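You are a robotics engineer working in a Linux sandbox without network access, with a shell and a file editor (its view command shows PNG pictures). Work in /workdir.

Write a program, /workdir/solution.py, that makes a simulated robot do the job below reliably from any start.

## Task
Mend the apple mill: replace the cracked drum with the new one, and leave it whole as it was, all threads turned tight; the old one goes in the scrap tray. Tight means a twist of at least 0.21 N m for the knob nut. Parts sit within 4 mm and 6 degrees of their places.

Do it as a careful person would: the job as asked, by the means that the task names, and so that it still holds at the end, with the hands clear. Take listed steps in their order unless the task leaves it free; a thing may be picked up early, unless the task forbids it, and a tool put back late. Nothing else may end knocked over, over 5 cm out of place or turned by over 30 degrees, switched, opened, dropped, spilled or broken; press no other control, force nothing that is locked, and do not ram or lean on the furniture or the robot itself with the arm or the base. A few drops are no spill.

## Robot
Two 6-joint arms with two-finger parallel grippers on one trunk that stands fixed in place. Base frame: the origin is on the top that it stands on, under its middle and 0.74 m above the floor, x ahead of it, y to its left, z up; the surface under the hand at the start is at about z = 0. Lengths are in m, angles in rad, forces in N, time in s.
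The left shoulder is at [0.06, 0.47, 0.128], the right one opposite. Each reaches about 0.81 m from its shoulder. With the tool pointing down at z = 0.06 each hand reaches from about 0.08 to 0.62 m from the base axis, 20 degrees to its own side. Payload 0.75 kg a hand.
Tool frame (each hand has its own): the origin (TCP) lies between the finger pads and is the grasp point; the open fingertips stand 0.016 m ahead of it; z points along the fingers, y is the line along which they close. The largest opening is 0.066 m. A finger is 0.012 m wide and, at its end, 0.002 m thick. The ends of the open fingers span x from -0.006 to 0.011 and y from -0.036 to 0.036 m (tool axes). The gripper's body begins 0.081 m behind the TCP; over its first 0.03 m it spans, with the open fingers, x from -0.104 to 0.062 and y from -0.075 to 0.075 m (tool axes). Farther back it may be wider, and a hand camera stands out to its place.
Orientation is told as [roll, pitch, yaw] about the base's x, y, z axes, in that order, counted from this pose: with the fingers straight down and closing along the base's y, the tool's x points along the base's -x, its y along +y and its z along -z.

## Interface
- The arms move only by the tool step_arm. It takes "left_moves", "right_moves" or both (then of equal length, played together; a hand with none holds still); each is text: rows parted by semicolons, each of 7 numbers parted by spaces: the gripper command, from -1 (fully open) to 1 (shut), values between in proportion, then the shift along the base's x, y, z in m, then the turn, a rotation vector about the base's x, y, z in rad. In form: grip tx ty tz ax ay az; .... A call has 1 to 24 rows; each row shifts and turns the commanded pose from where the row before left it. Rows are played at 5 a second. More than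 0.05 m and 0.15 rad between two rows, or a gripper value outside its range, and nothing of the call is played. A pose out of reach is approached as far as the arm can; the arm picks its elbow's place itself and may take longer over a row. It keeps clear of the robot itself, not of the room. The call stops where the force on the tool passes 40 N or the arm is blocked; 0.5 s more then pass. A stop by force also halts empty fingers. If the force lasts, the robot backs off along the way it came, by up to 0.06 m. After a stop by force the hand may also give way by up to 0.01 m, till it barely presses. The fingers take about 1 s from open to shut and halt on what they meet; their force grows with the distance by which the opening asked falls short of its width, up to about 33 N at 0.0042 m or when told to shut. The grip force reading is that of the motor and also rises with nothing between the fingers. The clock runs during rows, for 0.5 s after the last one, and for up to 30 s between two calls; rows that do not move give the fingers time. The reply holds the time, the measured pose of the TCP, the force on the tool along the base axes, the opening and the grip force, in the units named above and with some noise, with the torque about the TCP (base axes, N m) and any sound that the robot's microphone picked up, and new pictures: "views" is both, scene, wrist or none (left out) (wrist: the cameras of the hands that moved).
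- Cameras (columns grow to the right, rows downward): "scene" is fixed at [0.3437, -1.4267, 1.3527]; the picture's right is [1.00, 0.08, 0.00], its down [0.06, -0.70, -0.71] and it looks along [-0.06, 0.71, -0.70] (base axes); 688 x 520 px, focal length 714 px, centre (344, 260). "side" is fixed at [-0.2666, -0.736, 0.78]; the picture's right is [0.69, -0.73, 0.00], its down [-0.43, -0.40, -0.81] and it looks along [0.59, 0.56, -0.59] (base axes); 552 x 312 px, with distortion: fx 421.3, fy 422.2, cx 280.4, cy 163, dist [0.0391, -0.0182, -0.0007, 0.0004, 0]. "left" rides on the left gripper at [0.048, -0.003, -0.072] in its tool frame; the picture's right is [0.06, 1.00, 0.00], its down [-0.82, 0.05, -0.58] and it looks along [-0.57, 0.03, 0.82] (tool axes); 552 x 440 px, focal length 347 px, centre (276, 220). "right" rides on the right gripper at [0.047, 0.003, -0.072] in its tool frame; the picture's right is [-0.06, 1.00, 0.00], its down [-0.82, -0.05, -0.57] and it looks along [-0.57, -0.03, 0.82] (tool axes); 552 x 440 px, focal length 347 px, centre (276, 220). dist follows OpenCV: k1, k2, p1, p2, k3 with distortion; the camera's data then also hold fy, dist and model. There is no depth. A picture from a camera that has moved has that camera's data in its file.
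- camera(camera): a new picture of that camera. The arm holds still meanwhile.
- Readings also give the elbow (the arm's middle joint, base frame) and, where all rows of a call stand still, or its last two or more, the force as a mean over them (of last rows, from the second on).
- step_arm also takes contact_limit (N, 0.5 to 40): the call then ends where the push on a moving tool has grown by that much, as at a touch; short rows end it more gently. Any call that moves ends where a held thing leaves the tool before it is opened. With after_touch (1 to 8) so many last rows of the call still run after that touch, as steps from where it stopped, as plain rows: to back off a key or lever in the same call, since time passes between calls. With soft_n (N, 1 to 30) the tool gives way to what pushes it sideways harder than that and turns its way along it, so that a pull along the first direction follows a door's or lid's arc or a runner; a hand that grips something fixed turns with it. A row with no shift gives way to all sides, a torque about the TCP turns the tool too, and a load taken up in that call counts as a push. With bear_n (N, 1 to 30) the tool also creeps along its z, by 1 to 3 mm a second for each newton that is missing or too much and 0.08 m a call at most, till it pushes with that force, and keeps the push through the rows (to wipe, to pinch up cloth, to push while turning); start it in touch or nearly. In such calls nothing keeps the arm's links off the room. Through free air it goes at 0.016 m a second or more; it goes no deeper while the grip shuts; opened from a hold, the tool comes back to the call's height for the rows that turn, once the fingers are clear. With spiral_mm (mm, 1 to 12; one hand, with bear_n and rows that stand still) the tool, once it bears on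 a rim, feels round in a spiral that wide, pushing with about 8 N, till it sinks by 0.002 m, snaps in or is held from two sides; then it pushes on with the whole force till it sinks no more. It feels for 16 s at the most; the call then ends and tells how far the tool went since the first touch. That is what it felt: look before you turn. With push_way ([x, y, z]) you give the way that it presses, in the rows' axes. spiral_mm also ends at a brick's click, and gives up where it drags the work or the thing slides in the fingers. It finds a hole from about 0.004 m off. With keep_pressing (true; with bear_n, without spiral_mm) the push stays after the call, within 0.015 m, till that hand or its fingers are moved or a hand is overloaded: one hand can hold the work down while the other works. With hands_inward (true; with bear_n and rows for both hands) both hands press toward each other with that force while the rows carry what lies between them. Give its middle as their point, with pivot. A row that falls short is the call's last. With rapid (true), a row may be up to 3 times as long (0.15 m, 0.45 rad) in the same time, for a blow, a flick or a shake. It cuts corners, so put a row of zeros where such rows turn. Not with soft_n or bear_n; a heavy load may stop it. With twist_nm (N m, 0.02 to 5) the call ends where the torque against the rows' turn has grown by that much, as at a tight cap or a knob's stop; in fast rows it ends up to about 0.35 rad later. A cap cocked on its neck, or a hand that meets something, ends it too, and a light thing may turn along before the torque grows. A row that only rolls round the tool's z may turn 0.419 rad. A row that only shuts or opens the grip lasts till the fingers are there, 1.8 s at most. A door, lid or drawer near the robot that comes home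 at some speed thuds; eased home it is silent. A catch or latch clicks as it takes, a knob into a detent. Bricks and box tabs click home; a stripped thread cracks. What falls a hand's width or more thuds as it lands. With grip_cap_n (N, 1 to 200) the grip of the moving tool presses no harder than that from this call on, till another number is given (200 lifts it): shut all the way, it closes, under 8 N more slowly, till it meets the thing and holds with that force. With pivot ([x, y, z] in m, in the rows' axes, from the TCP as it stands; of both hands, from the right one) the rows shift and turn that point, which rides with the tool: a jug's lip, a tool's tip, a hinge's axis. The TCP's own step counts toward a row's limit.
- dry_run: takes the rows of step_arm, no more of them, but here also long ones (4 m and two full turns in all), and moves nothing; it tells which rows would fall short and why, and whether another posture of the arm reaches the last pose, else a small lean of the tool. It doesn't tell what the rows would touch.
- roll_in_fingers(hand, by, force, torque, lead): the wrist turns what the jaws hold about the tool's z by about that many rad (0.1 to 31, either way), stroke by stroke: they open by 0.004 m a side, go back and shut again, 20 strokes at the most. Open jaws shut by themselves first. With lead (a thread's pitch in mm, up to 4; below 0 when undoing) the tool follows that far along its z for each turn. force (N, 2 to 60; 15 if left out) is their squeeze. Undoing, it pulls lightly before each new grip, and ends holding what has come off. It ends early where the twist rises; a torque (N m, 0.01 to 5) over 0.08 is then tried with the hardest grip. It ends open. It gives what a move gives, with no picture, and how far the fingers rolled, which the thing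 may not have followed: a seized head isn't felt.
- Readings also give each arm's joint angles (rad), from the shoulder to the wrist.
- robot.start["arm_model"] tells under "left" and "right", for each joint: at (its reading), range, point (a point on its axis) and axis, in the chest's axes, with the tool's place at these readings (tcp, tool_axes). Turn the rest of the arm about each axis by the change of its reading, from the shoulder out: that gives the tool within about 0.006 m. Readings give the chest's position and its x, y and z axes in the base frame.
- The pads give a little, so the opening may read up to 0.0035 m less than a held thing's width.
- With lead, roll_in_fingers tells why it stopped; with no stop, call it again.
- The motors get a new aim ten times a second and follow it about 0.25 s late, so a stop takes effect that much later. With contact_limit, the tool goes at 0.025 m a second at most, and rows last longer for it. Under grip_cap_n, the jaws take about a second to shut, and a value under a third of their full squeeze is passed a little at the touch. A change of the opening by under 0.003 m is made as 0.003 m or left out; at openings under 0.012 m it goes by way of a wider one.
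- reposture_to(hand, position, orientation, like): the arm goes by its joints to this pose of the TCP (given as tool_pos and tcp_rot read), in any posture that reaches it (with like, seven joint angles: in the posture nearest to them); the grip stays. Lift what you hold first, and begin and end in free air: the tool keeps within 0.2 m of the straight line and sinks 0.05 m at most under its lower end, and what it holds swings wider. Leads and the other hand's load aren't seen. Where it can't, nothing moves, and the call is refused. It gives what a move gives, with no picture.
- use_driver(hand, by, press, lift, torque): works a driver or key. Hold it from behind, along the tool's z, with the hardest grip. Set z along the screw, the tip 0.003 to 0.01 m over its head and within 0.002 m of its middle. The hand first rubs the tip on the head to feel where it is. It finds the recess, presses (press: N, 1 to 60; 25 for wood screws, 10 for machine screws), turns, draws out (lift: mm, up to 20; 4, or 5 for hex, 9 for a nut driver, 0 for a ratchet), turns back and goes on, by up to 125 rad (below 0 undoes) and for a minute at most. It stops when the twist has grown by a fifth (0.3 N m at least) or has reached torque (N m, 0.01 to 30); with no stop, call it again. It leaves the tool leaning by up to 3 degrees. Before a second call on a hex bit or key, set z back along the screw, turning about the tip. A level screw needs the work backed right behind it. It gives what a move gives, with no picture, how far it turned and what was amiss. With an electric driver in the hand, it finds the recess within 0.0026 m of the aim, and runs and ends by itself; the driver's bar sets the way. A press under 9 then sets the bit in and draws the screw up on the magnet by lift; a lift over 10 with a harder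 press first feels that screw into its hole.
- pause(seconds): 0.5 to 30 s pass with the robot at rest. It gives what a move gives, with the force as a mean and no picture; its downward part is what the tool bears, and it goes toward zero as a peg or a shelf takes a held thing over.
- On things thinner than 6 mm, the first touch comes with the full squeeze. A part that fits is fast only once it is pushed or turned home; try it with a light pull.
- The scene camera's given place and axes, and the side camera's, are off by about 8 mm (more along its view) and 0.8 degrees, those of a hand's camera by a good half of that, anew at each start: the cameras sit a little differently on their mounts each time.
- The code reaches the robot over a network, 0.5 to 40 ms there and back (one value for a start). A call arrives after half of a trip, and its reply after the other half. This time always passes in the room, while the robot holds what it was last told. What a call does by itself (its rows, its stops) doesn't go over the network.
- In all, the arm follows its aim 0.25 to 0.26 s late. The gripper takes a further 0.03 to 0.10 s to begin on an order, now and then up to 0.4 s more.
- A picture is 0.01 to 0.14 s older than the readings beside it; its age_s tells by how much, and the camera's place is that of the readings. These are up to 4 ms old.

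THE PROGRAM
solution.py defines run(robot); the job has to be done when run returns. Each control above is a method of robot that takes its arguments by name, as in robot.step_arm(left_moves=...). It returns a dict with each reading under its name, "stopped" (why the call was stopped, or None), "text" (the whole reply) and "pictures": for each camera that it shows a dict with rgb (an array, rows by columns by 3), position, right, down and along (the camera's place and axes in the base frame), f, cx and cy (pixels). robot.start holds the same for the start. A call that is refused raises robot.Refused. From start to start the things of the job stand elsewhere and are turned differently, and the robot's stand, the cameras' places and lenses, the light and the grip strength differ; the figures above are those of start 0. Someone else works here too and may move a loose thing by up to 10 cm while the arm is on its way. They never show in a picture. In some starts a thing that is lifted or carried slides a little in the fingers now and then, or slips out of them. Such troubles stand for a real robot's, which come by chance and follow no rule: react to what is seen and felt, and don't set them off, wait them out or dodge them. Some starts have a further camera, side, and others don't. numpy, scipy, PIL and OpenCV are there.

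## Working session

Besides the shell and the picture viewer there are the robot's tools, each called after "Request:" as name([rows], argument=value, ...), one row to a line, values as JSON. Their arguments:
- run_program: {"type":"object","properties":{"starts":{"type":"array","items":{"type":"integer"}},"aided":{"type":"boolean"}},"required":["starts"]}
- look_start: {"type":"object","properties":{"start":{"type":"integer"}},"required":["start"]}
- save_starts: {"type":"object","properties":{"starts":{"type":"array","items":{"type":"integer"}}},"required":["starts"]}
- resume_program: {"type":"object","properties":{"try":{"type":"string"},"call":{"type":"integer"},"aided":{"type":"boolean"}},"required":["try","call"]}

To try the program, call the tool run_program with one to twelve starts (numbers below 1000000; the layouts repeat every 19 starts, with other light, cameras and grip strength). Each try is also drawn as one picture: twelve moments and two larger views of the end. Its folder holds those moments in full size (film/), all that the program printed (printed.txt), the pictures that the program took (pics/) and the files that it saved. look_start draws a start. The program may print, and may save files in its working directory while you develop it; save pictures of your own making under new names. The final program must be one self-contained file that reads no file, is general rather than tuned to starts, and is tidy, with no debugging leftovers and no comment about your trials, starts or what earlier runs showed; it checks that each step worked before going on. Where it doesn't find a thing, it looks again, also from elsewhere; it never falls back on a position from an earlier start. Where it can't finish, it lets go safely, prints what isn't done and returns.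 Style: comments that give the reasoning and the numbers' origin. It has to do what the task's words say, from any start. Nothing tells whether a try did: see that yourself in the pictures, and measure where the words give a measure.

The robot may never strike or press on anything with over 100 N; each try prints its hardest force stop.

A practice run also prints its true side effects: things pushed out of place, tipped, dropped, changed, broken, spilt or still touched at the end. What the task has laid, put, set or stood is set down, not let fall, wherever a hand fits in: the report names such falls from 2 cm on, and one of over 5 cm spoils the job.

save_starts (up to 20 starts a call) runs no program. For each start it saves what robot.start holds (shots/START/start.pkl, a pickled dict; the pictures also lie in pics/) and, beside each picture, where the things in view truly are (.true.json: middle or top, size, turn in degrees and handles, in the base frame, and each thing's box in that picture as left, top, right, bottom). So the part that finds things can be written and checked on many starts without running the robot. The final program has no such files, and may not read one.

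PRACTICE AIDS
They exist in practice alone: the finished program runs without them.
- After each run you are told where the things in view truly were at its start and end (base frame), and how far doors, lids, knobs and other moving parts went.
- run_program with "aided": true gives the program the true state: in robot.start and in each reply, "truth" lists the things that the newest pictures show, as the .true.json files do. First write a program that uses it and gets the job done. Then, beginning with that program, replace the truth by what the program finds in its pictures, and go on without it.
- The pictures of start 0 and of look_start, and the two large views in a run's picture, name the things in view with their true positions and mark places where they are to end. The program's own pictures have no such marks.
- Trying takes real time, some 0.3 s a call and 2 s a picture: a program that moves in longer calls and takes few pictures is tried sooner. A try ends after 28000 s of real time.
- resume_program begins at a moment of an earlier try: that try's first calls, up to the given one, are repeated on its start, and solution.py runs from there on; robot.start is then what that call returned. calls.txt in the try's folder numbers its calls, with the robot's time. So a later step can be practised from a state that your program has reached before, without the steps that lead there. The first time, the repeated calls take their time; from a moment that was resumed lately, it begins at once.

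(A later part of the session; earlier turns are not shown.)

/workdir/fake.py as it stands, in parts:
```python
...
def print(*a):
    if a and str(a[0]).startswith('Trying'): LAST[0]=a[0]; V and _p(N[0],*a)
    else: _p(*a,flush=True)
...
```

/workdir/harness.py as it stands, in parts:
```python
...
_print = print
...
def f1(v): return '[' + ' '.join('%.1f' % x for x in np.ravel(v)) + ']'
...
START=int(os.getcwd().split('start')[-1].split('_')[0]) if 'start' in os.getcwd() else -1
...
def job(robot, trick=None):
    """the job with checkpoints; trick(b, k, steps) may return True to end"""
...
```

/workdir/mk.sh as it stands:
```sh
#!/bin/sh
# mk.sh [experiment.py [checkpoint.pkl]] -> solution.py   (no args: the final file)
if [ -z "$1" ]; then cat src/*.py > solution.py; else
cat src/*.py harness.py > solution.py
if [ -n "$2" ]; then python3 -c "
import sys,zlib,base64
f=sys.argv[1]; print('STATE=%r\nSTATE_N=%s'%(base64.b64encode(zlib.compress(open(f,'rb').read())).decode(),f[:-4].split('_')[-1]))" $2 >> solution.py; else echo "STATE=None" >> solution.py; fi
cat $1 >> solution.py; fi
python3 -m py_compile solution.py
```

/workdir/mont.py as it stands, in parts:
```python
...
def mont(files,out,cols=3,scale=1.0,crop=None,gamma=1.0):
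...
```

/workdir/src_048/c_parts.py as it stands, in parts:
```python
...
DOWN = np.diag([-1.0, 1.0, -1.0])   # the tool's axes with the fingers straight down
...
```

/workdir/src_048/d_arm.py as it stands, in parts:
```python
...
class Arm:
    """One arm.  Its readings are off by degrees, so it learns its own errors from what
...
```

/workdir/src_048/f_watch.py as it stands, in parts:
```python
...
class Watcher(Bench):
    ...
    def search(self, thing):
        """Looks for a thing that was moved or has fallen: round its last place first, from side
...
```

```bash
cd /workdir; cat mont.py | cut -c1-200; cat > pv.py <<'E'
# pv.py RUN_start COLS SCALE n,n,n -> v/a.png
import sys,glob,cv2,numpy as np
ims=[]
for n in sys.argv[4].split(','):
    f=glob.glob(f'runs/{sys.argv[1]}/pics/{int(n):03d}_*.png')[0]; im=cv2.imread(f); s=float(sys.argv[3]); im=cv2.resize(im,None,fx=s,fy=s,interpolation=cv2.INTER_AREA)
    cv2.putText(im,f.split('/')[-1],(5,15),0,0.5,(0,255,0),1); ims.append(im)
c=int(sys.argv[2]); ims+=[0*ims[0]]*(-len(ims)%c)
cv2.imwrite('v/a.png',np.vstack([np.hstack(ims[i:i+c]) for i in range(0,len(ims),c)]))
E
python3 pv.py 048_start73 3 0.8 78,81,95,99,104,109,112,129,133
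```

```text
import sys,glob
from PIL import Image, ImageDraw
def mont(files,out,cols=3,scale=1.0,crop=None,gamma=1.0):
    ims=[]
    for f in files:
        im=Image.open(f).convert('RGB') if isinstance(f,str) else Image.fromarray(f)
        if crop: im=im.crop(crop)
        if gamma!=1: im=im.point(lambda v:int(255*(v/255)**gamma))
        im=im.resize((int(im.width*scale),int(im.height*scale)),Image.LANCZOS)
        if isinstance(f,str): ImageDraw.Draw(im).text((3,3),f.split('/')[-1],fill=(0,255,255))
        ims.append(im)
    w=max(i.width for i in ims);h=max(i.height for i in ims)
    cols=min(cols,len(ims))
    W=Image.new('RGB',(cols*w,((len(ims)+cols-1)//cols)*h))
    for k,i in enumerate(ims): W.paste(i,((k%cols)*w,(k//cols)*h))
    W.save(out)
if __name__=='__main__':
    # mont.py run out cols scale n1 n2 ...
    run=glob.glob(f'runs/{sys.argv[1]}*')[0]
    fs=[]
    for n in sys.argv[5:]: fs+=sorted(glob.glob(f'{run}/pics/{int(n):03d}_*.png')) if n.isdigit() else sorted(glob.glob(f'{run}/pics/{n}*.png'))
    mont(fs,f'v/{sys.argv[2]}.png',int(sys.argv[3]),float(sys.argv[4]),gamma=0.75)
```

View /workdir/v/a.png

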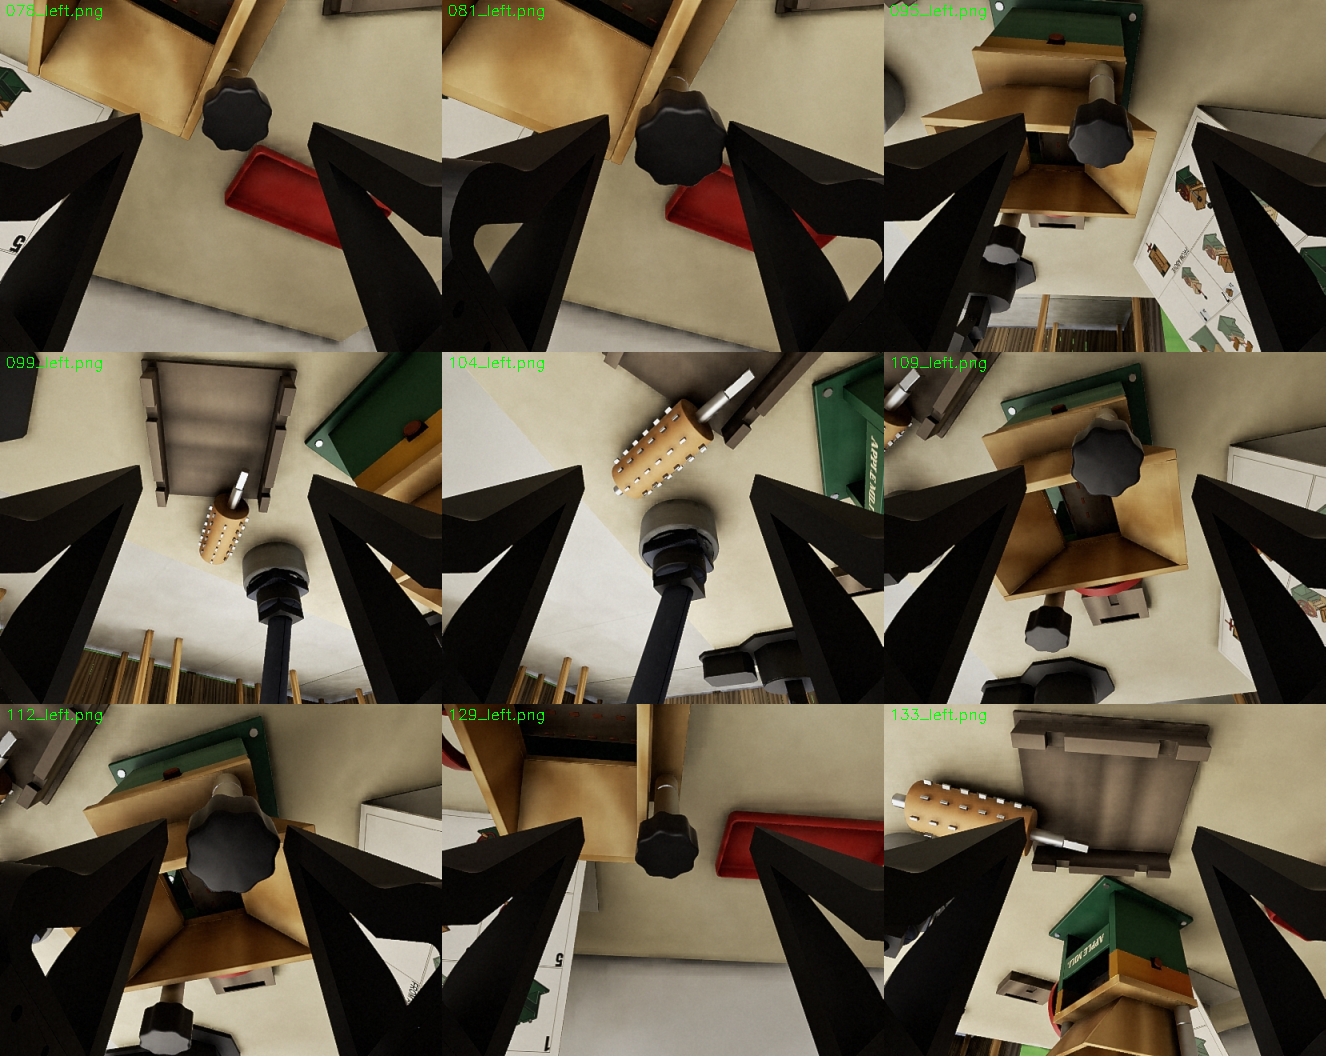

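```bash
cd /workdir && cat > exp22.py <<'E'
def run(robot):
    def trick(b,k,steps):
        if k==0: b.patience=8
        return START==73 and k>=2
    job(robot,trick)
E
./mk.sh exp22.py; python3 - <<'E'
import re
for s in (69,71,72,74):
    L=[l.split() for l in open(f'/workdir/runs/048_start{s}/calls.txt')]
    print(s,len(L))
E
```

```text
69 1252
71 978
72 1180
74 1103
```

Request:
run_program(starts=[73,72,74,69], aided=true)

```text
start 73: the program ran to its end; ended at 409 s after 217 calls; force stops 0; side effects: none; picture: runs/049_start73/film.png
truly, at the start (base frame, m): new drum middle [0.051, 0.129, 0.028], turned 20.0 degrees; handwheel middle [0.255, -0.064, 0.09], turned 90.0 degrees; bearing cap middle [0.255, 0.098, 0.104], turned -90.0 degrees; bearing cap middle [0.255, -0.018, 0.104], turned -90.0 degrees; wooden hopper middle [0.255, 0.04, 0.146], turned -90.0 degrees; knob nut middle [0.291, 0.098, 0.166], turned -90.0 degrees; knob nut middle [0.219, -0.018, 0.166], turned -90.0 degrees; cracked drum middle [0.255, 0.023, 0.09], turned -90.0 degrees; scrap tray inside top [0.43, 0.3, 0.004], turned -90.0 degrees; scrap tray middle [0.43, 0.3, 0.013], turned -90.0 degrees; drum stand middle [0.127, 0.194, 0.018], turned -59.0 degrees; leaflet middle [0.502, -0.206, 0.133], turned -93.0 degrees; slotted block middle [0.23, -0.222, 0.009], turned -90.0 degrees
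truly, at the end (base frame, m): new drum middle [0.051, 0.129, 0.028], turned 20.0 degrees; handwheel middle [0.255, -0.064, 0.09], turned 90.0 degrees; bearing cap middle [0.255, 0.098, 0.104], turned -90.0 degrees; bearing cap middle [0.255, -0.018, 0.104], turned -90.0 degrees; wooden hopper middle [0.255, 0.04, 0.146], turned -90.0 degrees; knob nut middle [0.291, 0.235, 0.04], turned -90.0 degrees; knob nut middle [0.113, -0.096, 0.04], turned -91.0 degrees; cracked drum middle [0.255, 0.023, 0.09], turned -90.0 degrees; scrap tray inside top [0.43, 0.3, 0.004], turned -90.0 degrees; scrap tray middle [0.43, 0.3, 0.013], turned -90.0 degrees; slotted block middle [0.23, -0.222, 0.009], turned -90.0 degrees; leaflet middle [0.502, -0.206, 0.133], turned -93.0 degrees
217 DONE t 408.8 cpu 42

start 72: the program ran to its end; ended at 183 s after 98 calls; force stops 10, the hardest at 40 N; side effects: mill nut is still touched; mill hopper is still touched; picture: runs/049_start72/film.png
truly, at the start (base frame, m): new drum middle [0.163, 0.079, 0.024], turned -15.0 degrees; spacer ring middle [0.255, -0.132, 0.089], turned 90.0 degrees; handwheel middle [0.255, -0.164, 0.09], turned 90.0 degrees; bearing cap middle [0.255, -0.002, 0.104], turned -90.0 degrees; bearing cap middle [0.255, -0.118, 0.104], turned -90.0 degrees; wooden hopper middle [0.255, -0.06, 0.146], turned -90.0 degrees; knob nut middle [0.291, -0.002, 0.166], turned -90.0 degrees; knob nut middle [0.219, -0.118, 0.166], turned -90.0 degrees; cracked drum middle [0.255, -0.077, 0.09], turned -90.0 degrees; scrap tray inside top [0.43, 0.2, 0.004], turned -90.0 degrees; drum stand middle [0.27, 0.19, 0.018], turned -90.0 degrees; slotted block middle [0.23, -0.322, 0.009], turned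 -90.0 degrees; scrap tray middle [0.43, 0.2, 0.013], turned -90.0 degrees; leaflet middle [0.58, -0.359, 0.133], turned -70.0 degrees
truly, at the end (base frame, m): new drum middle [0.163, 0.079, 0.024], turned -15.0 degrees; spacer ring middle [0.255, -0.132, 0.089], turned 90.0 degrees; handwheel middle [0.255, -0.164, 0.09], turned 90.0 degrees; bearing cap middle [0.255, -0.002, 0.104], turned -90.0 degrees; bearing cap middle [0.255, -0.118, 0.104], turned -90.0 degrees; wooden hopper middle [0.255, -0.06, 0.146], turned -90.0 degrees; knob nut middle [0.291, -0.002, 0.166], turned -42.0 degrees; knob nut middle [0.219, -0.118, 0.166], turned -90.0 degrees; cracked drum middle [0.255, -0.077, 0.09], turned -90.0 degrees; scrap tray inside top [0.43, 0.2, 0.004], turned -90.0 degrees; drum stand middle [0.27, 0.19, 0.018], turned -90.0 degrees; scrap tray middle [0.43, 0.2, 0.013], turned -90.0 degrees; slotted block middle [0.23, -0.322, 0.009], turned -90.0 degrees
FAILED 0 Trouble('the knob nut could not be put in its place')

start 74: the program ran to its end; ended at 1945 s after 1073 calls; force stops 0; side effects: none; picture: runs/049_start74/film.png
truly, at the start (base frame, m): new drum middle [0.244, 0.057, 0.024], turned 169.0 degrees; spacer ring middle [0.255, -0.133, 0.089], turned 90.0 degrees; handwheel middle [0.255, -0.164, 0.09], turned 90.0 degrees; bearing cap middle [0.255, -0.002, 0.104], turned -90.0 degrees; bearing cap middle [0.255, -0.118, 0.104], turned -90.0 degrees; wooden hopper middle [0.255, -0.06, 0.146], turned -90.0 degrees; knob nut middle [0.291, -0.002, 0.166], turned -90.0 degrees; knob nut middle [0.219, -0.118, 0.166], turned -90.0 degrees; cracked drum middle [0.255, -0.077, 0.09], turned -90.0 degrees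; scrap tray inside top [0.43, 0.2, 0.004], turned -90.0 degrees; drum stand middle [0.27, 0.19, 0.018], turned -90.0 degrees; scrap tray middle [0.43, 0.2, 0.013], turned -90.0 degrees; slotted block middle [0.23, -0.322, 0.009], turned -90.0 degrees; leaflet middle [0.526, -0.305, 0.133], turned -99.0 degrees
truly, at the end (base frame, m): new drum middle [0.255, -0.075, 0.09], turned -90.0 degrees; handwheel middle [0.254, -0.162, 0.089], turned 0.0 degrees; bearing cap middle [0.255, -0.001, 0.104], turned -90.0 degrees; bearing cap middle [0.255, -0.118, 0.104], turned -90.0 degrees; wooden hopper middle [0.256, -0.061, 0.146], turned -90.0 degrees; knob nut middle [0.291, -0.002, 0.166], turned -76.0 degrees; knob nut middle [0.219, -0.118, 0.166], turned 58.0 degrees; cracked drum middle [0.43, 0.201, 0.027], turned -90.0 degrees; scrap tray inside top [0.43, 0.2, 0.004], turned -90.0 degrees; slotted block middle [0.23, -0.322, 0.009], turned -90.0 degrees; leaflet middle [0.526, -0.305, 0.133], turned -99.0 degrees; drum stand middle [0.27, 0.19, 0.018], turned -90.0 degrees
1073 DONE t 1944.7 cpu 193

start 69: the program ran to its end; ended at 1726 s after 933 calls; force stops 0; side effects: none; picture: runs/049_start69/film.png
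truly, at the start (base frame, m): new drum middle [0.126, -0.058, 0.024], turned -104.0 degrees; spacer ring middle [0.255, -0.133, 0.089], turned 90.0 degrees; handwheel middle [0.255, -0.164, 0.09], turned 90.0 degrees; bearing cap middle [0.255, -0.002, 0.104], turned -90.0 degrees; bearing cap middle [0.255, -0.118, 0.104], turned -90.0 degrees; wooden hopper middle [0.255, -0.06, 0.146], turned -90.0 degrees; knob nut middle [0.291, -0.002, 0.166], turned -90.0 degrees; knob nut middle [0.219, -0.118, 0.166], turned -90.0 degrees; cracked drum middle [0.255, -0.077, 0.09], turned -90.0 degrees; scrap tray inside top [0.43, 0.2, 0.004], turned -90.0 degrees; drum stand middle [0.27, 0.19, 0.018], turned -90.0 degrees; slotted block middle [0.23, -0.322, 0.009], turned -90.0 degrees; scrap tray middle [0.43, 0.2, 0.013], turned -90.0 degrees; leaflet middle [0.559, -0.371, 0.133], turned -75.0 degrees
truly, at the end (base frame, m): new drum middle [0.255, -0.075, 0.09], turned -90.0 degrees; spacer ring middle [0.254, -0.131, 0.089], turned 180.0 degrees; handwheel middle [0.254, -0.163, 0.089], turned 0.0 degrees; bearing cap middle [0.255, -0.002, 0.104], turned -90.0 degrees; bearing cap middle [0.255, -0.117, 0.104], turned -90.0 degrees; wooden hopper middle [0.256, -0.059, 0.146], turned -90.0 degrees; knob nut middle [0.291, -0.002, 0.166], turned 17.0 degrees; knob nut middle [0.219, -0.118, 0.166], turned 2.0 degrees; cracked drum middle [0.431, 0.2, 0.027], turned -90.0 degrees; scrap tray inside top [0.43, 0.2, 0.004], turned -90.0 degrees; leaflet middle [0.559, -0.371, 0.133], turned -75.0 degrees; slotted block middle [0.23, -0.322, 0.009], turned -90.0 degrees; drum stand middle [0.27, 0.19, 0.018], turned -90.0 degrees
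933 DONE t 1726.2 cpu 154
```

```bash
cd /workdir && awk '$1>=55' runs/049_start72/log.txt | cut -c1-210 | head -50; echo; awk '$1>=55 && $1<=135' runs/049_start73/log.txt | cut -c1-190 | head -60
```

```text
56   went r [-42.8 -211.5 378.4 180.0 -5.0 179.4] miss [0.5 -0.3 1.0 -0.1 -0.2 -0.1]
61   went r [-26.9 -224.1 358.7 180.0 5.0 -30.6] miss [0.6 0.2 0.0 -0.3 -0.2 -0.2]
62   find TRAY [176.3 260.5 -2.9 -0.7 -0.5 -179.6] 0.80 0.83 0.71 0.80 0.83 0.86 0.08 0.11 0.13 0.09 0.08 0.24 0.09 0.10 0.09 0.08 0.08 0.10
62   find LEAFLET [324.9 -301.5 0.6 -1.3 0.1 -70.7] 0.75 0.67 0.59 0.11 0.19 0.18 0.21 0.53 0.34 0.20 0.22 0.34 0.46 0.23 0.76 0.11 0.17 0.17
62   find STAND [14.9 249.5 -1.7 -0.3 0.1 179.8] 0.91 0.87 0.66 0.51 0.52 0.43 0.27 0.19 0.24 0.90 0.87 0.66 0.17 0.16 0.19 0.50 0.49 0.33
62   find BLOCK [-24.6 -262.7 -3.1 0.8 -0.5 0.1] 0.62 0.49 0.40 0.78 0.64 0.36 0.15 0.15 0.43 0.39 0.38 0.37 0.12 0.07 0.16 0.13 0.45 0.27
62   find NEW_DRUM [-108.7 144.3 20.9 0.1 -0.7 75.4] 0.82 0.77 0.33 0.60 0.53 0.29 0.18 0.28 0.11 0.24 0.25 0.13 0.19 0.23 0.13 0.15 0.21 0.22
62 CHECKPOINT s00
62 STEP 0 knob nut t 123.1 rss 329
62  choose knob nut -> table right from [36.0 58.0 198.0 180.0 0.0 22.5] e2.4 to [-175.1 -48.2 71.0 180.0 0.0 22.5] e0.0 0.7s
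65   went r [36.0 58.0 248.0 -176.8 -3.8 22.4] miss [-0.9 1.2 2.7 0.4 -0.2 0.2]
66   mill r ok 0.84/486 jump [3.1 2.5 3.5 -0.1 0.2 0.2]
66   see knob nut ok 0.52/55 0.00  d [-0.1 0.0 0.1 -0.2 0.0 1.4] err [-0.1 0.1 0.5] y-90.0 t0 
69   mill r ok 0.77/493 jump [1.0 1.3 0.5 -0.1 -0.1 -0.0]
69   see knob nut ok 0.56/81 0.00  d [-0.4 -0.2 -1.2 0.0 -0.4 -0.8] err [-0.8 -0.0 -0.7] y-90.0 t0 
75   closed 29.1 F 32
76    !! step_arm stopped in row 7 (right hand): the arm was blocked (hand on something outside); the commanded pose is now the measured one stopped in row 7 (right hand): the arm was blocked (hand on something
77 PRINT Trying again: the right arm stopped: stopped in row 7 (right hand): the arm was blocked (hand on something outside); the commanded pose is now the measured one.
79    !! step_arm stopped in row 5 (right hand): the force on the tool passed its limit at 40 N (the readings are from after the stop); the commanded pose is now the measured one stopped in row 5 (right hand): 
80 PRINT Trying again: the right arm stopped: stopped in row 5 (right hand): the force on the tool passed its limit at 40 N (the readings are from after the stop); the commanded pose is now the measured one.
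81    !! step_arm stopped in row 4 (right hand): the force on the tool passed its limit at 40 N (the readings are from after the stop); the commanded pose is now the measured one stopped in row 4 (right hand): 
82 PRINT Trying again: the right arm stopped: stopped in row 4 (right hand): the force on the tool passed its limit at 40 N (the readings are from after the stop); the commanded pose is now the measured one.
83    !! step_arm stopped in row 4 (right hand): the force on the tool passed its limit at 40 N (the readings are from after the stop); the commanded pose is now the measured one stopped in row 4 (right hand): 
84 PRINT Trying again: the right arm stopped: stopped in row 4 (right hand): the force on the tool passed its limit at 40 N (the readings are from after the stop); the commanded pose is now the measured one.
85    !! step_arm stopped in row 5 (right hand): the force on the tool passed its limit at 40 N (the readings are from after the stop); the commanded pose is now the measured one stopped in row 5 (right hand): 
86 PRINT Trying again: the right arm stopped: stopped in row 5 (right hand): the force on the tool passed its limit at 40 N (the readings are from after the stop); the commanded pose is now the measured one.
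87    !! step_arm stopped in row 4 (right hand): the force on the tool passed its limit at 40 N (the readings are from after the stop); the commanded pose is now the measured one stopped in row 4 (right hand): 
88 PRINT Trying again: the right arm stopped: stopped in row 4 (right hand): the force on the tool passed its limit at 40 N (the readings are from after the stop); the commanded pose is now the measured one.
89    !! step_arm stopped in row 4 (right hand): the force on the tool passed its limit at 40 N (the readings are from after the stop); the commanded pose is now the measured one stopped in row 4 (right hand): 
90 PRINT Trying again: the right arm stopped: stopped in row 4 (right hand): the force on the tool passed its limit at 40 N (the readings are from after the stop); the commanded pose is now the measured one.
91    !! step_arm stopped in row 6 (right hand): the force on the tool passed its limit at 40 N (the readings are from after the stop); the commanded pose is now the measured one stopped in row 6 (right hand): 
92 PRINT Trying again: the right arm stopped: stopped in row 6 (right hand): the force on the tool passed its limit at 40 N (the readings are from after the stop); the commanded pose is now the measured one.
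92 FAILED step 0 Traceback (most recent call last):
  File "solution.py", line 2418, in job
    try: b.bring(part,place)
         ~~~~~~~^^^^^^^^^^^^
  File "solution.py", line 2232, in bring
    raise Trouble(f"the {thing.name} could not be put in its place")
<run_path>.Trouble: the knob nut could not be put in its place
93    !! step_arm stopped in row 6 (right hand): the force on the tool passed its limit at 40 N (the readings are from after the stop); the commanded pose is now the measured one stopped in row 6 (right hand): 
95    !! step_arm stopped in row 4 (right hand): the force on the tool passed its limit at 40 N (the readings are from after the stop); the commanded pose is now the measured one stopped in row 4 (right hand): 
97    !! step_arm stopped in row 5 (right hand): the force on the tool passed its limit at 40 N (the readings are from after the stop); the commanded pose is now the measured one stopped in row 5 (right hand): 

55   went r [-23.3 -332.3 358.7 180.0 5.0 -29.9] miss [0.3 -0.1 0.2 0.2 -0.1 0.2]
56   find TRAY [176.1 264.3 -4.3 0.2 -0.2 179.9] 0.77 0.82 0.71 0.77 0.84 0.70 0.07 0.06 0.06 0.06 0.08 0.07 0.08 0.07 0.06 0.05 0.09 0.09
56   find LEAFLET [243.8 -249.4 4.1 -1.1 -0.2 -92.7] 0.64 0.66 0.80 0.08 0.15 0.17 0.26 0.17 0.09 0.13 0.20 0.23 0.24 0.18 0.16 0.38 0.47 0.22
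56   find STAND [-127.6 154.5 3.6 -0.6 0.3 -149.5] 0.78 0.80 0.82 0.77 0.79 0.83 0.47 0.41 0.51 0.49 0.42 0.45 0.17 0.13 0.17 0.12 0.15 0.20
56   find BLOCK [-24.8 -260.3 -0.4 1.0 -0.9 0.0] 0.61 0.56 0.57 0.77 0.76 0.68 0.16 0.12 0.11 0.16 0.14 0.29 0.32 0.48 0.36 0.32 0.29 0.38
56   find NEW_DRUM [-222.0 82.3 24.3 -3.2 10.6 109.4] 0.54 0.55 0.61 0.71 0.71 0.70 0.16 0.22 0.18 0.22 0.18 0.20 0.24 0.16 0.23 0.13 0.12 0.14
56 CHECKPOINT s00
56 STEP 0 knob nut t 113.7 rss 316
56  choose knob nut -> table left from [36.0 58.0 198.0 180.0 0.0 -157.5] e0.0 to [38.8 194.9 71.0 180.0 0.0 -157.5] e0.0 0.6s
60   went r [37.4 -545.1 330.0 -180.0 0.0 179.5] miss [-0.1 -0.1 0.0 0.4 -0.1 -0.4]
63   went l [36.0 58.0 248.0 180.0 0.0 -157.5] miss [1.6 -0.9 0.8 -0.3 0.0 0.2]
64   mill l ok 0.87/233 jump [0.8 -2.4 -0.1 0.1 -0.0 -0.1]
64   see knob nut ok 0.59/61 0.00  d [-0.2 -0.1 1.0 0.3 -0.2 0.1] err [-0.3 -0.3 1.4] y-90.0 t0 
67   mill l ok 0.88/207 jump [-0.6 0.5 -0.0 0.0 -0.2 -0.1]
67   see knob nut ok 0.55/69 0.00  d [-0.0 -0.0 -0.5 -0.1 -0.2 -0.2] err [-0.4 -0.3 0.8] y-90.0 t0 
70   closed 30.7 F 33
71   roll -5.500 tq -0.02 lag 0.014 z 196.4 open 30.6 [-1.6 0.7 4.8]
72   push miss [-0.0 0.0 -5.9 0.3 0.2 0.1] F [-4.2 4.4 -13.5]
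78   closed 31.1 F 33
79   roll -5.500 tq -0.03 lag 0.008 z 200.3 open 30.9 [4.2 -6.2 1.1]
80   push miss [-0.0 0.1 -5.9 0.3 0.2 0.3] F [-1.2 2.5 -19.7]
84   closed 30.9 F 33
85   roll -5.500 tq -0.08 lag 0.006 z 201.9 open 29.6 [4.1 -5.6 -0.1]
86   push miss [-0.1 0.0 -5.8 0.2 0.2 0.2] F [-3.3 4.0 -17.6]
90   closed 29.5 F 33
91   roll -5.500 tq -0.01 lag 0.009 z 203.9 open 29.5 [1.3 -2.3 -4.5]
92   push miss [-0.1 0.1 -5.8 0.4 0.2 0.1] F [-3.1 4.5 -24.0]
97   closed 29.5 F 33
98   roll -5.500 tq -0.01 lag 0.004 z 203.7 open 29.5 [-1.4 2.3 2.5]
99   push miss [-0.0 0.0 -6.0 0.8 0.4 0.2] F [-4.6 6.1 -11.2]
105   closed 29.5 F 33
106   roll -5.500 tq -0.03 lag 0.010 z 205.0 open 29.5 [0.4 -1.3 7.9]
107   push miss [-0.0 0.0 -5.9 0.7 0.4 0.2] F [-3.7 5.1 -8.8]
112   closed 29.5 F 33
113   roll -5.500 tq 0.01 lag 0.001 z 206.6 open 29.5 [3.2 -5.7 -1.0]
114   push miss [-0.2 0.6 -1.9 0.1 0.1 0.4] F [-0.3 -0.4 -6.3]
115   push miss [-0.4 0.7 -3.1 0.1 0.1 0.0] F [-0.5 0.3 -5.7]
115  choose knob nut -> table left from [35.1 59.1 216.1 179.9 -0.1 -83.0] e0.8 to [38.8 194.9 71.0 -180.0 0.0 -112.5] e0.0 0.4s
118   went l [38.8 194.9 191.0 -180.0 0.0 -112.5] miss [-0.1 0.9 -0.4 -0.0 0.3 0.2]
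119   held knob nut ok 0.72/82 0.72  d [0.0 0.9 1.9 0.1 0.3 1.0] err [0.6 -0.6 0.3] y-90.0 t1 0.71 0.72 0.41 0.72
122   went l [39.6 194.2 97.9 179.9 0.3 -111.5] miss [-0.2 -0.6 0.7 0.0 -0.3 -0.1]
123   held knob nut ok 0.71/80 0.71  d [0.0 -0.0 0.2 0.0 0.1 -0.5] err [0.8 -0.6 0.0] y-89.0 t0 
125   push miss [-0.9 -0.5 0.3 -0.2 0.1 -0.2] F [0.8 -1.2 2.6]
126   push miss [-1.2 -0.5 0.4 -0.3 0.1 -0.3] F [1.3 -0.2 3.1]
127   push miss [-1.3 -1.2 4.2 -0.3 -0.2 -0.3] F [-1.9 1.5 17.5]
132   see knob nut ok 0.76/78 0.76  d [-0.2 0.3 2.3 0.4 -0.1 0.3] err [1.3 -1.5 1.9] y-90.0 t0 
132 CHECKPOINT s01
132 STEP 1 knob nut t 256.4 rss 316
132  choose knob nut -> table right from [-36.0 -58.0 198.0 180.0 0.0 22.5] e0.2 to [-144.1 -133.5 71.0 180.0 0.0 22.5] e0.0 0.6s
135   went l [46.0 454.9 330.0 -180.0 0.0 179.5] miss [-1.0 0.4 1.4 -0.2 0.2 -0.2]
```

```bash
cd /workdir && ls runs/049_start72/film | tr '\n' ' '; python3 -c "
from PIL import Image
im=Image.open('runs/049_start72/film.png'); print(im.size); im.crop((0,600,1280,1000)).save('v/a.png')"; ls runs/049_start72/pics | tail -6; ls runs/049_start72 | tail -8 | tr '\n' ' '
```

```text
00_0s.png 01_23s.png 02_35s.png 03_52s.png 04_67s.png 05_85s.png 06_92s.png 07_106s.png 08_119s.png 09_148s.png 10_166s.png 11_183s.png (1280, 1000)
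077_right.json
077_right.png
082_right.json
082_right.png
085_right.json
085_right.png
view_0041_right.pkl view_0045_right.pkl view_0049_right.pkl view_0053_right.pkl view_0057_right.pkl view_0062_right.pkl view_0066_right.pkl view_0069_right.pkl 
```

View /workdir/v/a.png

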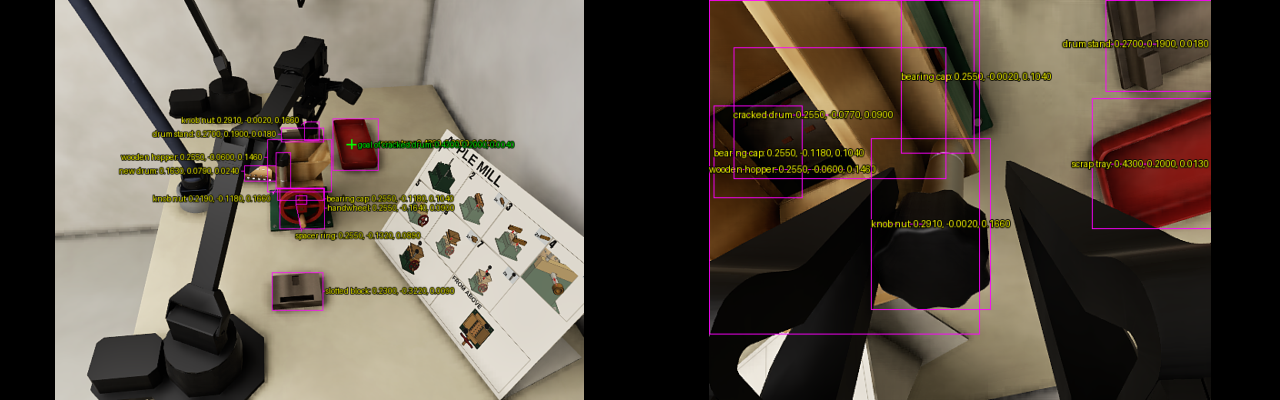

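```bash
cd /workdir && sed -n 62,80p runs/049_start72/calls.txt | tr '\n' ';'; echo; sed -n 63,73p runs/049_start73/calls.txt | tr '\n' ';'; echo; cat > nz.py <<'E'
import glob,re,sys,numpy as np
for f in sorted(glob.glob('runs/04[39]_start*/log.txt')+glob.glob('runs/039_start*/log.txt')+[g for a in sys.argv[1:] for g in glob.glob(f'runs/{a}_start*/log.txt')]):
    step=None;rows={};e={}
    for l in open(f):
        m=re.search(r'STEP (\d+)',l)
        if m: step=int(m[1])
        if step in(0,1):
            m=re.search(r'choose knob nut -> table (\w+) from .*?\] e([\d.]+)',l)
            if m: e.setdefault(step,m[1][0]+m[2])
            m=re.search(r'closed ([\d.]+)',l)
            if m: c=float(m[1])
            m=re.search(r'roll -5.500 .* z ([\d.]+)',l)
            if m: r=rows.setdefault(step,[]); r.append((c,float(m[1])-198-1.094*(len(r)+1)))
    for s,r in rows.items(): print(f[5:16],s,e[s],' '.join('%.1f/%+.1f'%x for x in r[:8]))
E
python3 nz.py | head -60
```

```text
62 123.1 s step_arm;63 139.8 s step_arm;64 142.4 s step_arm;65 143.1 s reposture_to;66 143.9 s step_arm;67 145.4 s step_arm;68 147.1 s step_arm;69 147.9 s step_arm;70 151.8 s step_arm;71 152.9 s step_arm;72 154.1 s step_arm;73 155.6 s step_arm;74 157.5 s step_arm;75 158.7 s step_arm;76 160.6 s step_arm;77 161.3 s reposture_to;78 162.2 s step_arm;79 163.6 s step_arm;80 164.3 s reposture_to;
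63 143.4 s reposture_to;64 144.1 s step_arm;65 145.7 s step_arm;66 147.2 s step_arm;67 147.9 s step_arm;68 151.2 s step_arm;69 152.7 s step_arm;70 154.3 s step_arm;71 157.8 s step_arm;72 158.7 s step_arm;73 159.4 s step_arm;
039_start30 0 l0.2 31.5/+0.2 31.5/+1.0 31.2/-2.2 30.8/-0.5 30.4/+1.1 29.9/-0.2 29.7/-1.2
039_start30 1 r0.0 31.7/+0.3 31.5/+1.0 31.2/+1.2 31.0/+1.7 30.8/+2.1 29.9/+1.3 29.7/+1.6
039_start31 0 l1.7 31.6/-1.0 31.6/-1.0 31.6/-0.1 31.6/+0.0 31.6/-1.0 31.6/-0.4 31.6/+2.7
039_start31 1 r0.0 31.6/-1.2 31.6/-1.5 31.6/-2.5 31.6/-1.1 31.6/-0.9 31.6/-1.2 31.6/-0.1
039_start32 0 r2.1 31.5/+0.4 31.5/+0.8 31.5/+0.3 31.5/-0.9 31.5/-0.2 31.5/+0.8 31.5/+0.5
039_start32 1 r0.0 31.5/+0.1 31.8/+1.4 31.8/+0.1 31.8/+0.7 31.8/+0.6 31.8/-0.2 31.8/+1.5
039_start33 0 l0.0 31.5/-2.1 31.6/+0.4 31.6/+1.8 31.6/-1.7 31.6/+1.5 31.6/-0.2 31.6/+2.0
039_start33 1 r0.0 29.9/-1.1 29.7/+0.8 29.6/-1.2 29.5/-0.1 29.5/-2.4 29.5/-0.2 29.5/-0.2
039_start34 0 r1.9 31.7/+1.8 31.7/+0.0 31.7/+0.7 31.7/+0.5 31.0/-5.0 31.7/+1.4 31.7/+3.8
039_start34 1 r0.0 31.7/+0.2 31.7/+0.8 31.7/-0.9 31.7/+0.6 31.7/+0.8 31.7/-0.3 31.7/+1.1
039_start35 0 l0.0 31.3/+0.1 31.3/-2.6 30.8/+1.9 30.0/-2.1 29.4/+0.7 29.4/-1.4 29.4/-2.9 29.4/+0.8
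039_start35 1 r0.2 31.6/+0.8 31.6/+0.7 31.6/+2.0 31.6/-0.2 31.6/+0.5 31.3/-3.1 31.6/+2.4
039_start36 0 r2.0 31.4/-1.1 31.4/-2.7 31.4/-0.1 31.4/-0.2 31.4/-1.2 31.4/+1.5 31.4/-0.9 31.4/+1.8
039_start36 1 r0.0 31.7/+0.8 31.4/-1.0 31.7/+0.6 31.7/+1.1 31.7/+0.0 31.7/+1.1 31.7/+1.2
039_start37 0 r1.8 31.5/+0.5 31.5/+1.4 31.5/-0.3 31.5/-0.5 31.2/-1.7 31.2/-1.1 31.2/+5.5
039_start37 1 r0.0 31.5/-1.7 31.5/-0.4 31.5/-1.4 31.5/-0.2 31.5/-2.0 31.5/+1.1 31.5/-1.3
039_start38 0 r2.0 31.5/-0.8 31.5/+0.5 31.5/-1.6 31.5/+0.4 31.5/-3.0 31.5/-0.5 31.5/+0.2
039_start38 1 r0.0 31.7/-0.4 31.7/+0.3 31.7/+0.6 31.7/+0.6 31.5/+1.1 31.5/-0.4 31.5/+0.2
039_start39 0 r0.7 31.7/-0.7 31.7/-0.8 31.7/-0.4 31.7/-0.3 31.7/-0.1 31.7/+0.4 31.7/+3.7
039_start39 1 r0.0 31.3/-2.3 31.5/-1.1 31.5/-0.1 31.3/-0.6 31.3/+0.1 31.0/+0.5 31.1/+0.6
043_start50 0 l1.8 31.6/+0.3 31.4/-1.2 31.6/-0.7 31.6/+1.2 31.4/-2.1 31.4/-0.9 31.6/-0.3
043_start50 1 r0.0 31.4/-1.5 31.6/+0.7 31.6/+1.1 31.6/+1.7 31.4/-1.6 31.6/+1.7 31.4/-0.7
043_start51 0 r2.1 31.5/-1.2 31.5/+1.8 31.5/+0.6 31.5/-0.3 31.5/+2.5 31.5/-0.2 31.5/+3.4
043_start51 1 r0.0 31.5/+0.0 31.8/+0.4 31.5/-0.2 31.8/+1.8 31.5/-1.1 31.8/+1.5 31.5/+1.9
043_start52 0 l0.0 31.7/-0.2 31.7/+0.6 31.4/-2.4 31.4/-2.3 31.7/+0.6 31.7/-0.3 31.7/+0.1
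043_start52 1 r0.0 30.0/-1.4 29.5/+0.2 29.5/+0.5 29.5/-1.3 29.5/+0.8 29.5/+0.5 29.5/-0.8
043_start53 0 r2.0 31.7/-0.1 31.7/+0.7 31.4/-0.7 31.4/-0.3 31.4/-1.9 31.7/-0.6 31.4/-0.5
043_start53 1 r0.0 31.4/-0.9 31.4/-1.0 31.7/+0.4 31.7/+0.6 31.7/+1.2 31.7/-0.1 31.2/-2.3
043_start54 0 l0.0 31.5/-1.3 31.1/+1.0 31.1/+1.1 30.4/+0.3 30.4/+0.4 30.1/+0.8 29.7/-1.9
043_start54 1 r0.2 31.8/+0.5 31.8/+0.6 31.5/-0.6 31.5/+0.9 31.5/+1.2 31.5/+1.1 31.5/+0.5
043_start55 0 r2.0 31.4/+0.0 31.4/+1.3 31.4/-0.1 31.4/+1.1 30.7/-5.1 31.4/+0.0 31.4/+0.9
043_start55 1 r0.0 31.4/+1.0 31.4/+0.8 31.4/-0.5 31.4/+0.8 31.4/-0.8 31.4/+0.8 31.4/-1.0
043_start56 0 r1.8 31.2/-3.7 31.2/-0.9 31.2/-1.2 31.6/+1.3 31.6/+1.1 31.6/+0.0 31.6/+3.2
043_start56 1 r0.0 31.2/-2.6 31.6/+0.2 31.6/-2.4 31.6/+0.7 31.6/-0.2 31.6/+2.1 31.6/-1.3
043_start57 0 r2.0 31.6/-0.9 31.6/-0.7 31.6/-0.1 31.6/+1.0 31.6/-1.5 31.6/-0.9 31.6/-0.1
043_start57 1 r0.0 31.6/-0.7 31.7/+0.9 31.7/+0.9 31.4/-1.6 31.7/+0.0 31.7/-0.6 31.7/+0.6
043_start58 0 r0.7 31.8/+0.4 31.8/+1.0 31.5/+0.8 31.5/+0.9 31.5/+1.1 31.5/+0.5 31.2/-0.2
043_start58 1 r0.0 31.5/+0.3 31.5/+0.3 31.2/-0.9 31.2/+0.6 31.0/+1.1 30.5/+1.1 30.0/+0.9 31.0/-1.3
043_start59 0 r2.0 31.6/-0.4 31.6/+0.8 31.3/-0.6 31.6/+1.3 31.3/-2.2 31.3/-0.8 31.3/-1.1
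043_start59 1 r0.0 31.6/-0.6 31.6/+0.6 31.6/+0.9 31.6/-0.1 31.6/+2.3 31.6/-2.7 31.6/+1.0
049_start69 0 l1.8 31.5/+0.0 31.5/-0.4 31.5/+1.9 31.5/-0.9 31.5/-0.5 31.5/+0.9 31.5/+0.1
049_start69 1 r0.0 31.5/+0.8 31.5/+0.1 31.5/-1.1 31.5/-3.0 31.5/-2.0 31.5/-2.1 31.5/-0.3
049_start73 0 l0.0 30.7/-2.7 31.1/+0.1 30.9/+0.6 29.5/+1.5 29.5/+0.2 29.5/+0.4 29.5/+0.9
049_start73 1 r0.2 31.5/+1.7 30.9/-1.7 31.5/+1.1 30.9/-2.0 31.3/+1.1 30.6/-1.3 30.9/+2.4
049_start74 0 r2.0 31.5/+0.3 31.5/+1.4 31.5/+5.2 31.2/-0.8 31.2/-0.9 31.2/+0.3 30.8/+1.1
049_start74 1 r0.0 31.5/-2.3 31.5/+0.4 31.5/-1.2 31.5/-1.2 31.5/+0.1 31.5/-1.9 31.5/-1.9
```

```bash
cd /workdir && cat > exp23.py <<'E'
def run(robot):
    name='left' if START==73 else 'right'
    arm=Arm.__new__(Arm); arm.name=name; arm.side=1 if name=='left' else -1
    def show(tag,r):
        odd=[l for l in r['text'].split('\n') if l and not l.startswith(('t:','left_','right_','chest','truth','stops so far'))]
        _print(tag,'t',r['t'],f1(np.array(r[name+'_tool_pos'])*1000),np.round(r[name+'_tcp_rot'],3),'F',r[name+'_ft_force'],'T',r[name+'_wrist_torque'],'open',r[name+'_opening'],r[name+'_finger_force'],' | '.join(odd)[:200])
    def step(row,**k): return robot.step_arm(**{name+'_moves':row},**k)
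    show('start',robot.start); _print(robot.start[name+'_joint angles'].__repr__())
    robot.camera(camera=name)
    r=step('1 0 0 0 0 0 0',grip_cap_n=200,views='wrist'); show('closed',r)
    z=(Rotation.from_euler('xyz',r[name+'_tcp_rot']).as_matrix()@DOWN)[:,2]
    for k in range(8):
        r=step('1 0 0 0.00007 %f %f %f'%tuple(-0.367*z),views='wrist' if k%3==2 else 'none'); show('roll',r)
        if r['stopped']: break
E
./mk.sh exp23.py
```

```text
(no output)
```

Request:
resume_program(try="048_start73", call=67)

```text
start 73: the program ran to its end; ended at 162 s after 10 calls; force stops 0; side effects: mill nut is still touched; picture: runs/050_start73/film.png
truly, at the start (base frame, m): new drum middle [0.051, 0.129, 0.028], turned 20.0 degrees; handwheel middle [0.255, -0.064, 0.09], turned 90.0 degrees; bearing cap middle [0.255, 0.098, 0.104], turned -90.0 degrees; bearing cap middle [0.255, -0.018, 0.104], turned -90.0 degrees; wooden hopper middle [0.255, 0.04, 0.146], turned -90.0 degrees; knob nut middle [0.291, 0.098, 0.166], turned -90.0 degrees; knob nut middle [0.219, -0.018, 0.166], turned -90.0 degrees; cracked drum middle [0.255, 0.023, 0.09], turned -90.0 degrees; scrap tray inside top [0.43, 0.3, 0.004], turned -90.0 degrees; scrap tray middle [0.43, 0.3, 0.013], turned -90.0 degrees; drum stand middle [0.127, 0.194, 0.018], turned -59.0 degrees; leaflet middle [0.502, -0.206, 0.133], turned -93.0 degrees; slotted block middle [0.23, -0.222, 0.009], turned -90.0 degrees
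truly, at the end (base frame, m): new drum middle [0.051, 0.129, 0.028], turned 20.0 degrees; handwheel middle [0.255, -0.064, 0.09], turned 90.0 degrees; bearing cap middle [0.255, 0.098, 0.104], turned -90.0 degrees; bearing cap middle [0.255, -0.018, 0.104], turned -90.0 degrees; wooden hopper middle [0.255, 0.04, 0.146], turned -90.0 degrees; knob nut middle [0.291, 0.098, 0.166], turned 39.0 degrees; knob nut middle [0.219, -0.018, 0.166], turned -90.0 degrees; cracked drum middle [0.255, 0.023, 0.09], turned -90.0 degrees; scrap tray inside top [0.43, 0.3, 0.004], turned -90.0 degrees; drum stand middle [0.127, 0.194, 0.018], turned -59.0 degrees; scrap tray middle [0.43, 0.3, 0.013], turned -90.0 degrees; slotted block middle [0.23, -0.222, 0.009], turned -90.0 degrees; leaflet middle [0.502, -0.206, 0.133], turned -93.0 degrees
start t 149.9 [291.9 93.5 189.8] [0.  0.  2.5] F [6.8, -9.0, 2.6] T [0.21, 0.1, -0.01] open 0.046 0.0 left joints allow a turn about the tool's z of: [0.175, -5.76]
[1.004, 0.274, 0.0, 1.333, 0.037, 1.515, -2.749]
closed t 155.4 [294.7 88.8 189.7] [0.1 0.  2.6] F [8.9, -15.1, -7.8] T [-0.66, 0.31, 0.42] open 0.0289 33.0 left joints allow a turn about the tool's z of: [0.175, -5.76]
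roll t 156.2 [300.6 90.4 190.5] [0.1 0.  2.9] F [10.1, -12.0, -5.9] T [-0.94, 0.14, -0.23] open 0.0252 32.8 left joints allow a turn about the tool's z of: [0.524, -5.411]
roll t 157.0 [301.1 96.1 190.9] [ 0. -0. -3.] F [6.5, -4.3, -3.1] T [-0.46, -0.11, -0.03] open 0.025 32.8 left joints allow a turn about the tool's z of: [1.047, -5.061]
roll t 157.8 [300.2 101.1 190.9] [ 0.  -0.  -2.6] F [6.3, 0.0, 2.3] T [-0.61, -0.14, -0.15] open 0.0247 32.8 left joints allow a turn about the tool's z of: [1.396, -4.712]
roll t 158.5 [297.4 105.7 190.8] [-0.  -0.  -2.3] F [-2.3, 10.7, 0.9] T [-0.71, -0.65, -0.34] open 0.0244 33.1 left joints allow a turn about the tool's z of: [1.745, -4.189]
roll t 159.2 [293.1 108.7 190.7] [-0. -0. -2.] F [-9.1, 20.3, 0.7] T [-0.84, -0.69, -0.44] open 0.0244 33.3 left joints allow a turn about the tool's z of: [2.094, -3.84]
roll t 159.9 [287.8 110.1 191.2] [-0.1  0.  -1.6] F [-11.2, 23.6, 4.7] T [-0.62, -0.27, -0.36] open 0.0244 33.3 left joints allow a turn about the tool's z of: [2.443, -3.491]
roll t 160.7 [282.3 109.1 191.5] [-0.1  0.  -1.2] F [-15.1, 27.0, 5.8] T [-0.68, 0.17, -0.15] open 0.0244 33.0 left joints allow a turn about the tool's z of: [2.793, -3.142]
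roll t 161.5 [277.6 106.4 191.7] [-0.   0.1 -0.8] F [-16.8, 26.0, 2.6] T [-0.67, 0.16, 0.01] open 0.0246 33.0 left joints allow a turn about the tool's z of: [3.142, -2.793]
```

Request:
resume_program(try="049_start72", call=74)

```text
start 72: the program ran to its end; ended at 163 s after 7 calls; force stops 1, the hardest at 40 N; side effects: mill nut is still touched; mill hopper is still touched; picture: runs/051_start72/film.png
truly, at the start (base frame, m): new drum middle [0.163, 0.079, 0.024], turned -15.0 degrees; spacer ring middle [0.255, -0.132, 0.089], turned 90.0 degrees; handwheel middle [0.255, -0.164, 0.09], turned 90.0 degrees; bearing cap middle [0.255, -0.002, 0.104], turned -90.0 degrees; bearing cap middle [0.255, -0.118, 0.104], turned -90.0 degrees; wooden hopper middle [0.255, -0.06, 0.146], turned -90.0 degrees; knob nut middle [0.291, -0.002, 0.166], turned -90.0 degrees; knob nut middle [0.219, -0.118, 0.166], turned -90.0 degrees; cracked drum middle [0.255, -0.077, 0.09], turned -90.0 degrees; scrap tray inside top [0.43, 0.2, 0.004], turned -90.0 degrees; drum stand middle [0.27, 0.19, 0.018], turned -90.0 degrees; slotted block middle [0.23, -0.322, 0.009], turned -90.0 degrees; scrap tray middle [0.43, 0.2, 0.013], turned -90.0 degrees; leaflet middle [0.58, -0.359, 0.133], turned -70.0 degrees
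truly, at the end (base frame, m): new drum middle [0.163, 0.079, 0.024], turned -15.0 degrees; spacer ring middle [0.255, -0.132, 0.089], turned 90.0 degrees; handwheel middle [0.255, -0.164, 0.09], turned 90.0 degrees; bearing cap middle [0.255, -0.002, 0.104], turned -90.0 degrees; bearing cap middle [0.255, -0.118, 0.104], turned -90.0 degrees; wooden hopper middle [0.255, -0.061, 0.146], turned -90.0 degrees; knob nut middle [0.291, -0.002, 0.166], turned -42.0 degrees; knob nut middle [0.219, -0.118, 0.166], turned -90.0 degrees; cracked drum middle [0.255, -0.077, 0.09], turned -90.0 degrees; scrap tray inside top [0.43, 0.2, 0.004], turned -90.0 degrees; drum stand middle [0.27, 0.19, 0.018], turned -90.0 degrees; scrap tray middle [0.43, 0.2, 0.013], turned -90.0 degrees; slotted block middle [0.23, -0.322, 0.009], turned -90.0 degrees
start t 157.5 [286.4 -0.3 188.2] [-0.   0.  -1.6] F [7.0, 14.9, 3.9] T [-0.24, 0.03, 0.0] open 0.0459 0.0 right joints allow a turn about the tool's z of: [0.175, -5.76]
[1.112, 0.635, 0.0, 0.756, 0.024, 1.749, 2.751]
closed t 158.7 [290.6 -2.2 188.6] [-0.   0.  -1.6] F [4.5, 6.8, -0.4] T [-0.12, -0.07, 0.03] open 0.0291 33.0 right joints allow a turn about the tool's z of: [0.175, -5.76]
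roll t 159.4 [290.4 -2.3 188.7] [-0.   0.  -1.3] F [0.0, 0.6, -4.7] T [0.41, -1.01, -0.06] open 0.0291 33.0 right joints allow a turn about the tool's z of: [0.524, -5.411]
roll t 160.2 [290.1 -2.3 188.5] [-0.   0.  -0.9] F [-5.4, -12.5, -13.6] T [0.92, -0.74, -0.2] open 0.0288 33.3 right joints allow a turn about the tool's z of: [1.047, -5.061]
roll t 160.9 [285.5 -0.1 188.6] [-0.   0.1 -0.6] F [-4.6, -9.6, -9.6] T [0.48, -0.22, -0.19] open 0.027 33.4 right joints allow a turn about the tool's z of: [1.396, -4.712]
roll t 161.6 [281.9 -0.3 188.7] [-0.   0.1 -0.3] F [-9.8, -13.0, -10.3] T [0.75, -0.19, -1.22] open 0.0267 32.9 right joints allow a turn about the tool's z of: [1.745, -4.189]
roll t 162.6 [280.6 -0.6 188.6] [-0.   0.1 -0.2] F [5.2, 8.1, 8.0] T [1.07, 0.55, -0.32] open 0.0267 32.8 right joints allow a turn about the tool's z of: [1.745, -4.363] | stopped in row 1 (right hand): the force on the tool passed its limit at 40 N (the readings are from after the stop); the commanded p
```

```bash
cd /workdir && python3 - <<'E'
import glob
from mont import mont
fs=[f for r in('050_start73','051_start72') for f in [g for g in sorted(glob.glob(f'runs/{r}/pics/*.png')) if 'scene' not in g and 'side' not in g and '/000_' not in g][:3]]
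print(fs); mont(fs,'v/a.png',3,0.8,gamma=0.6)
E
```

```text
['runs/050_start73/pics/086_left.png', 'runs/050_start73/pics/087_left.png', 'runs/050_start73/pics/091_left.png', 'runs/051_start72/pics/094_right.png', 'runs/051_start72/pics/095_right.png', 'runs/051_start72/pics/098_right.png']
```

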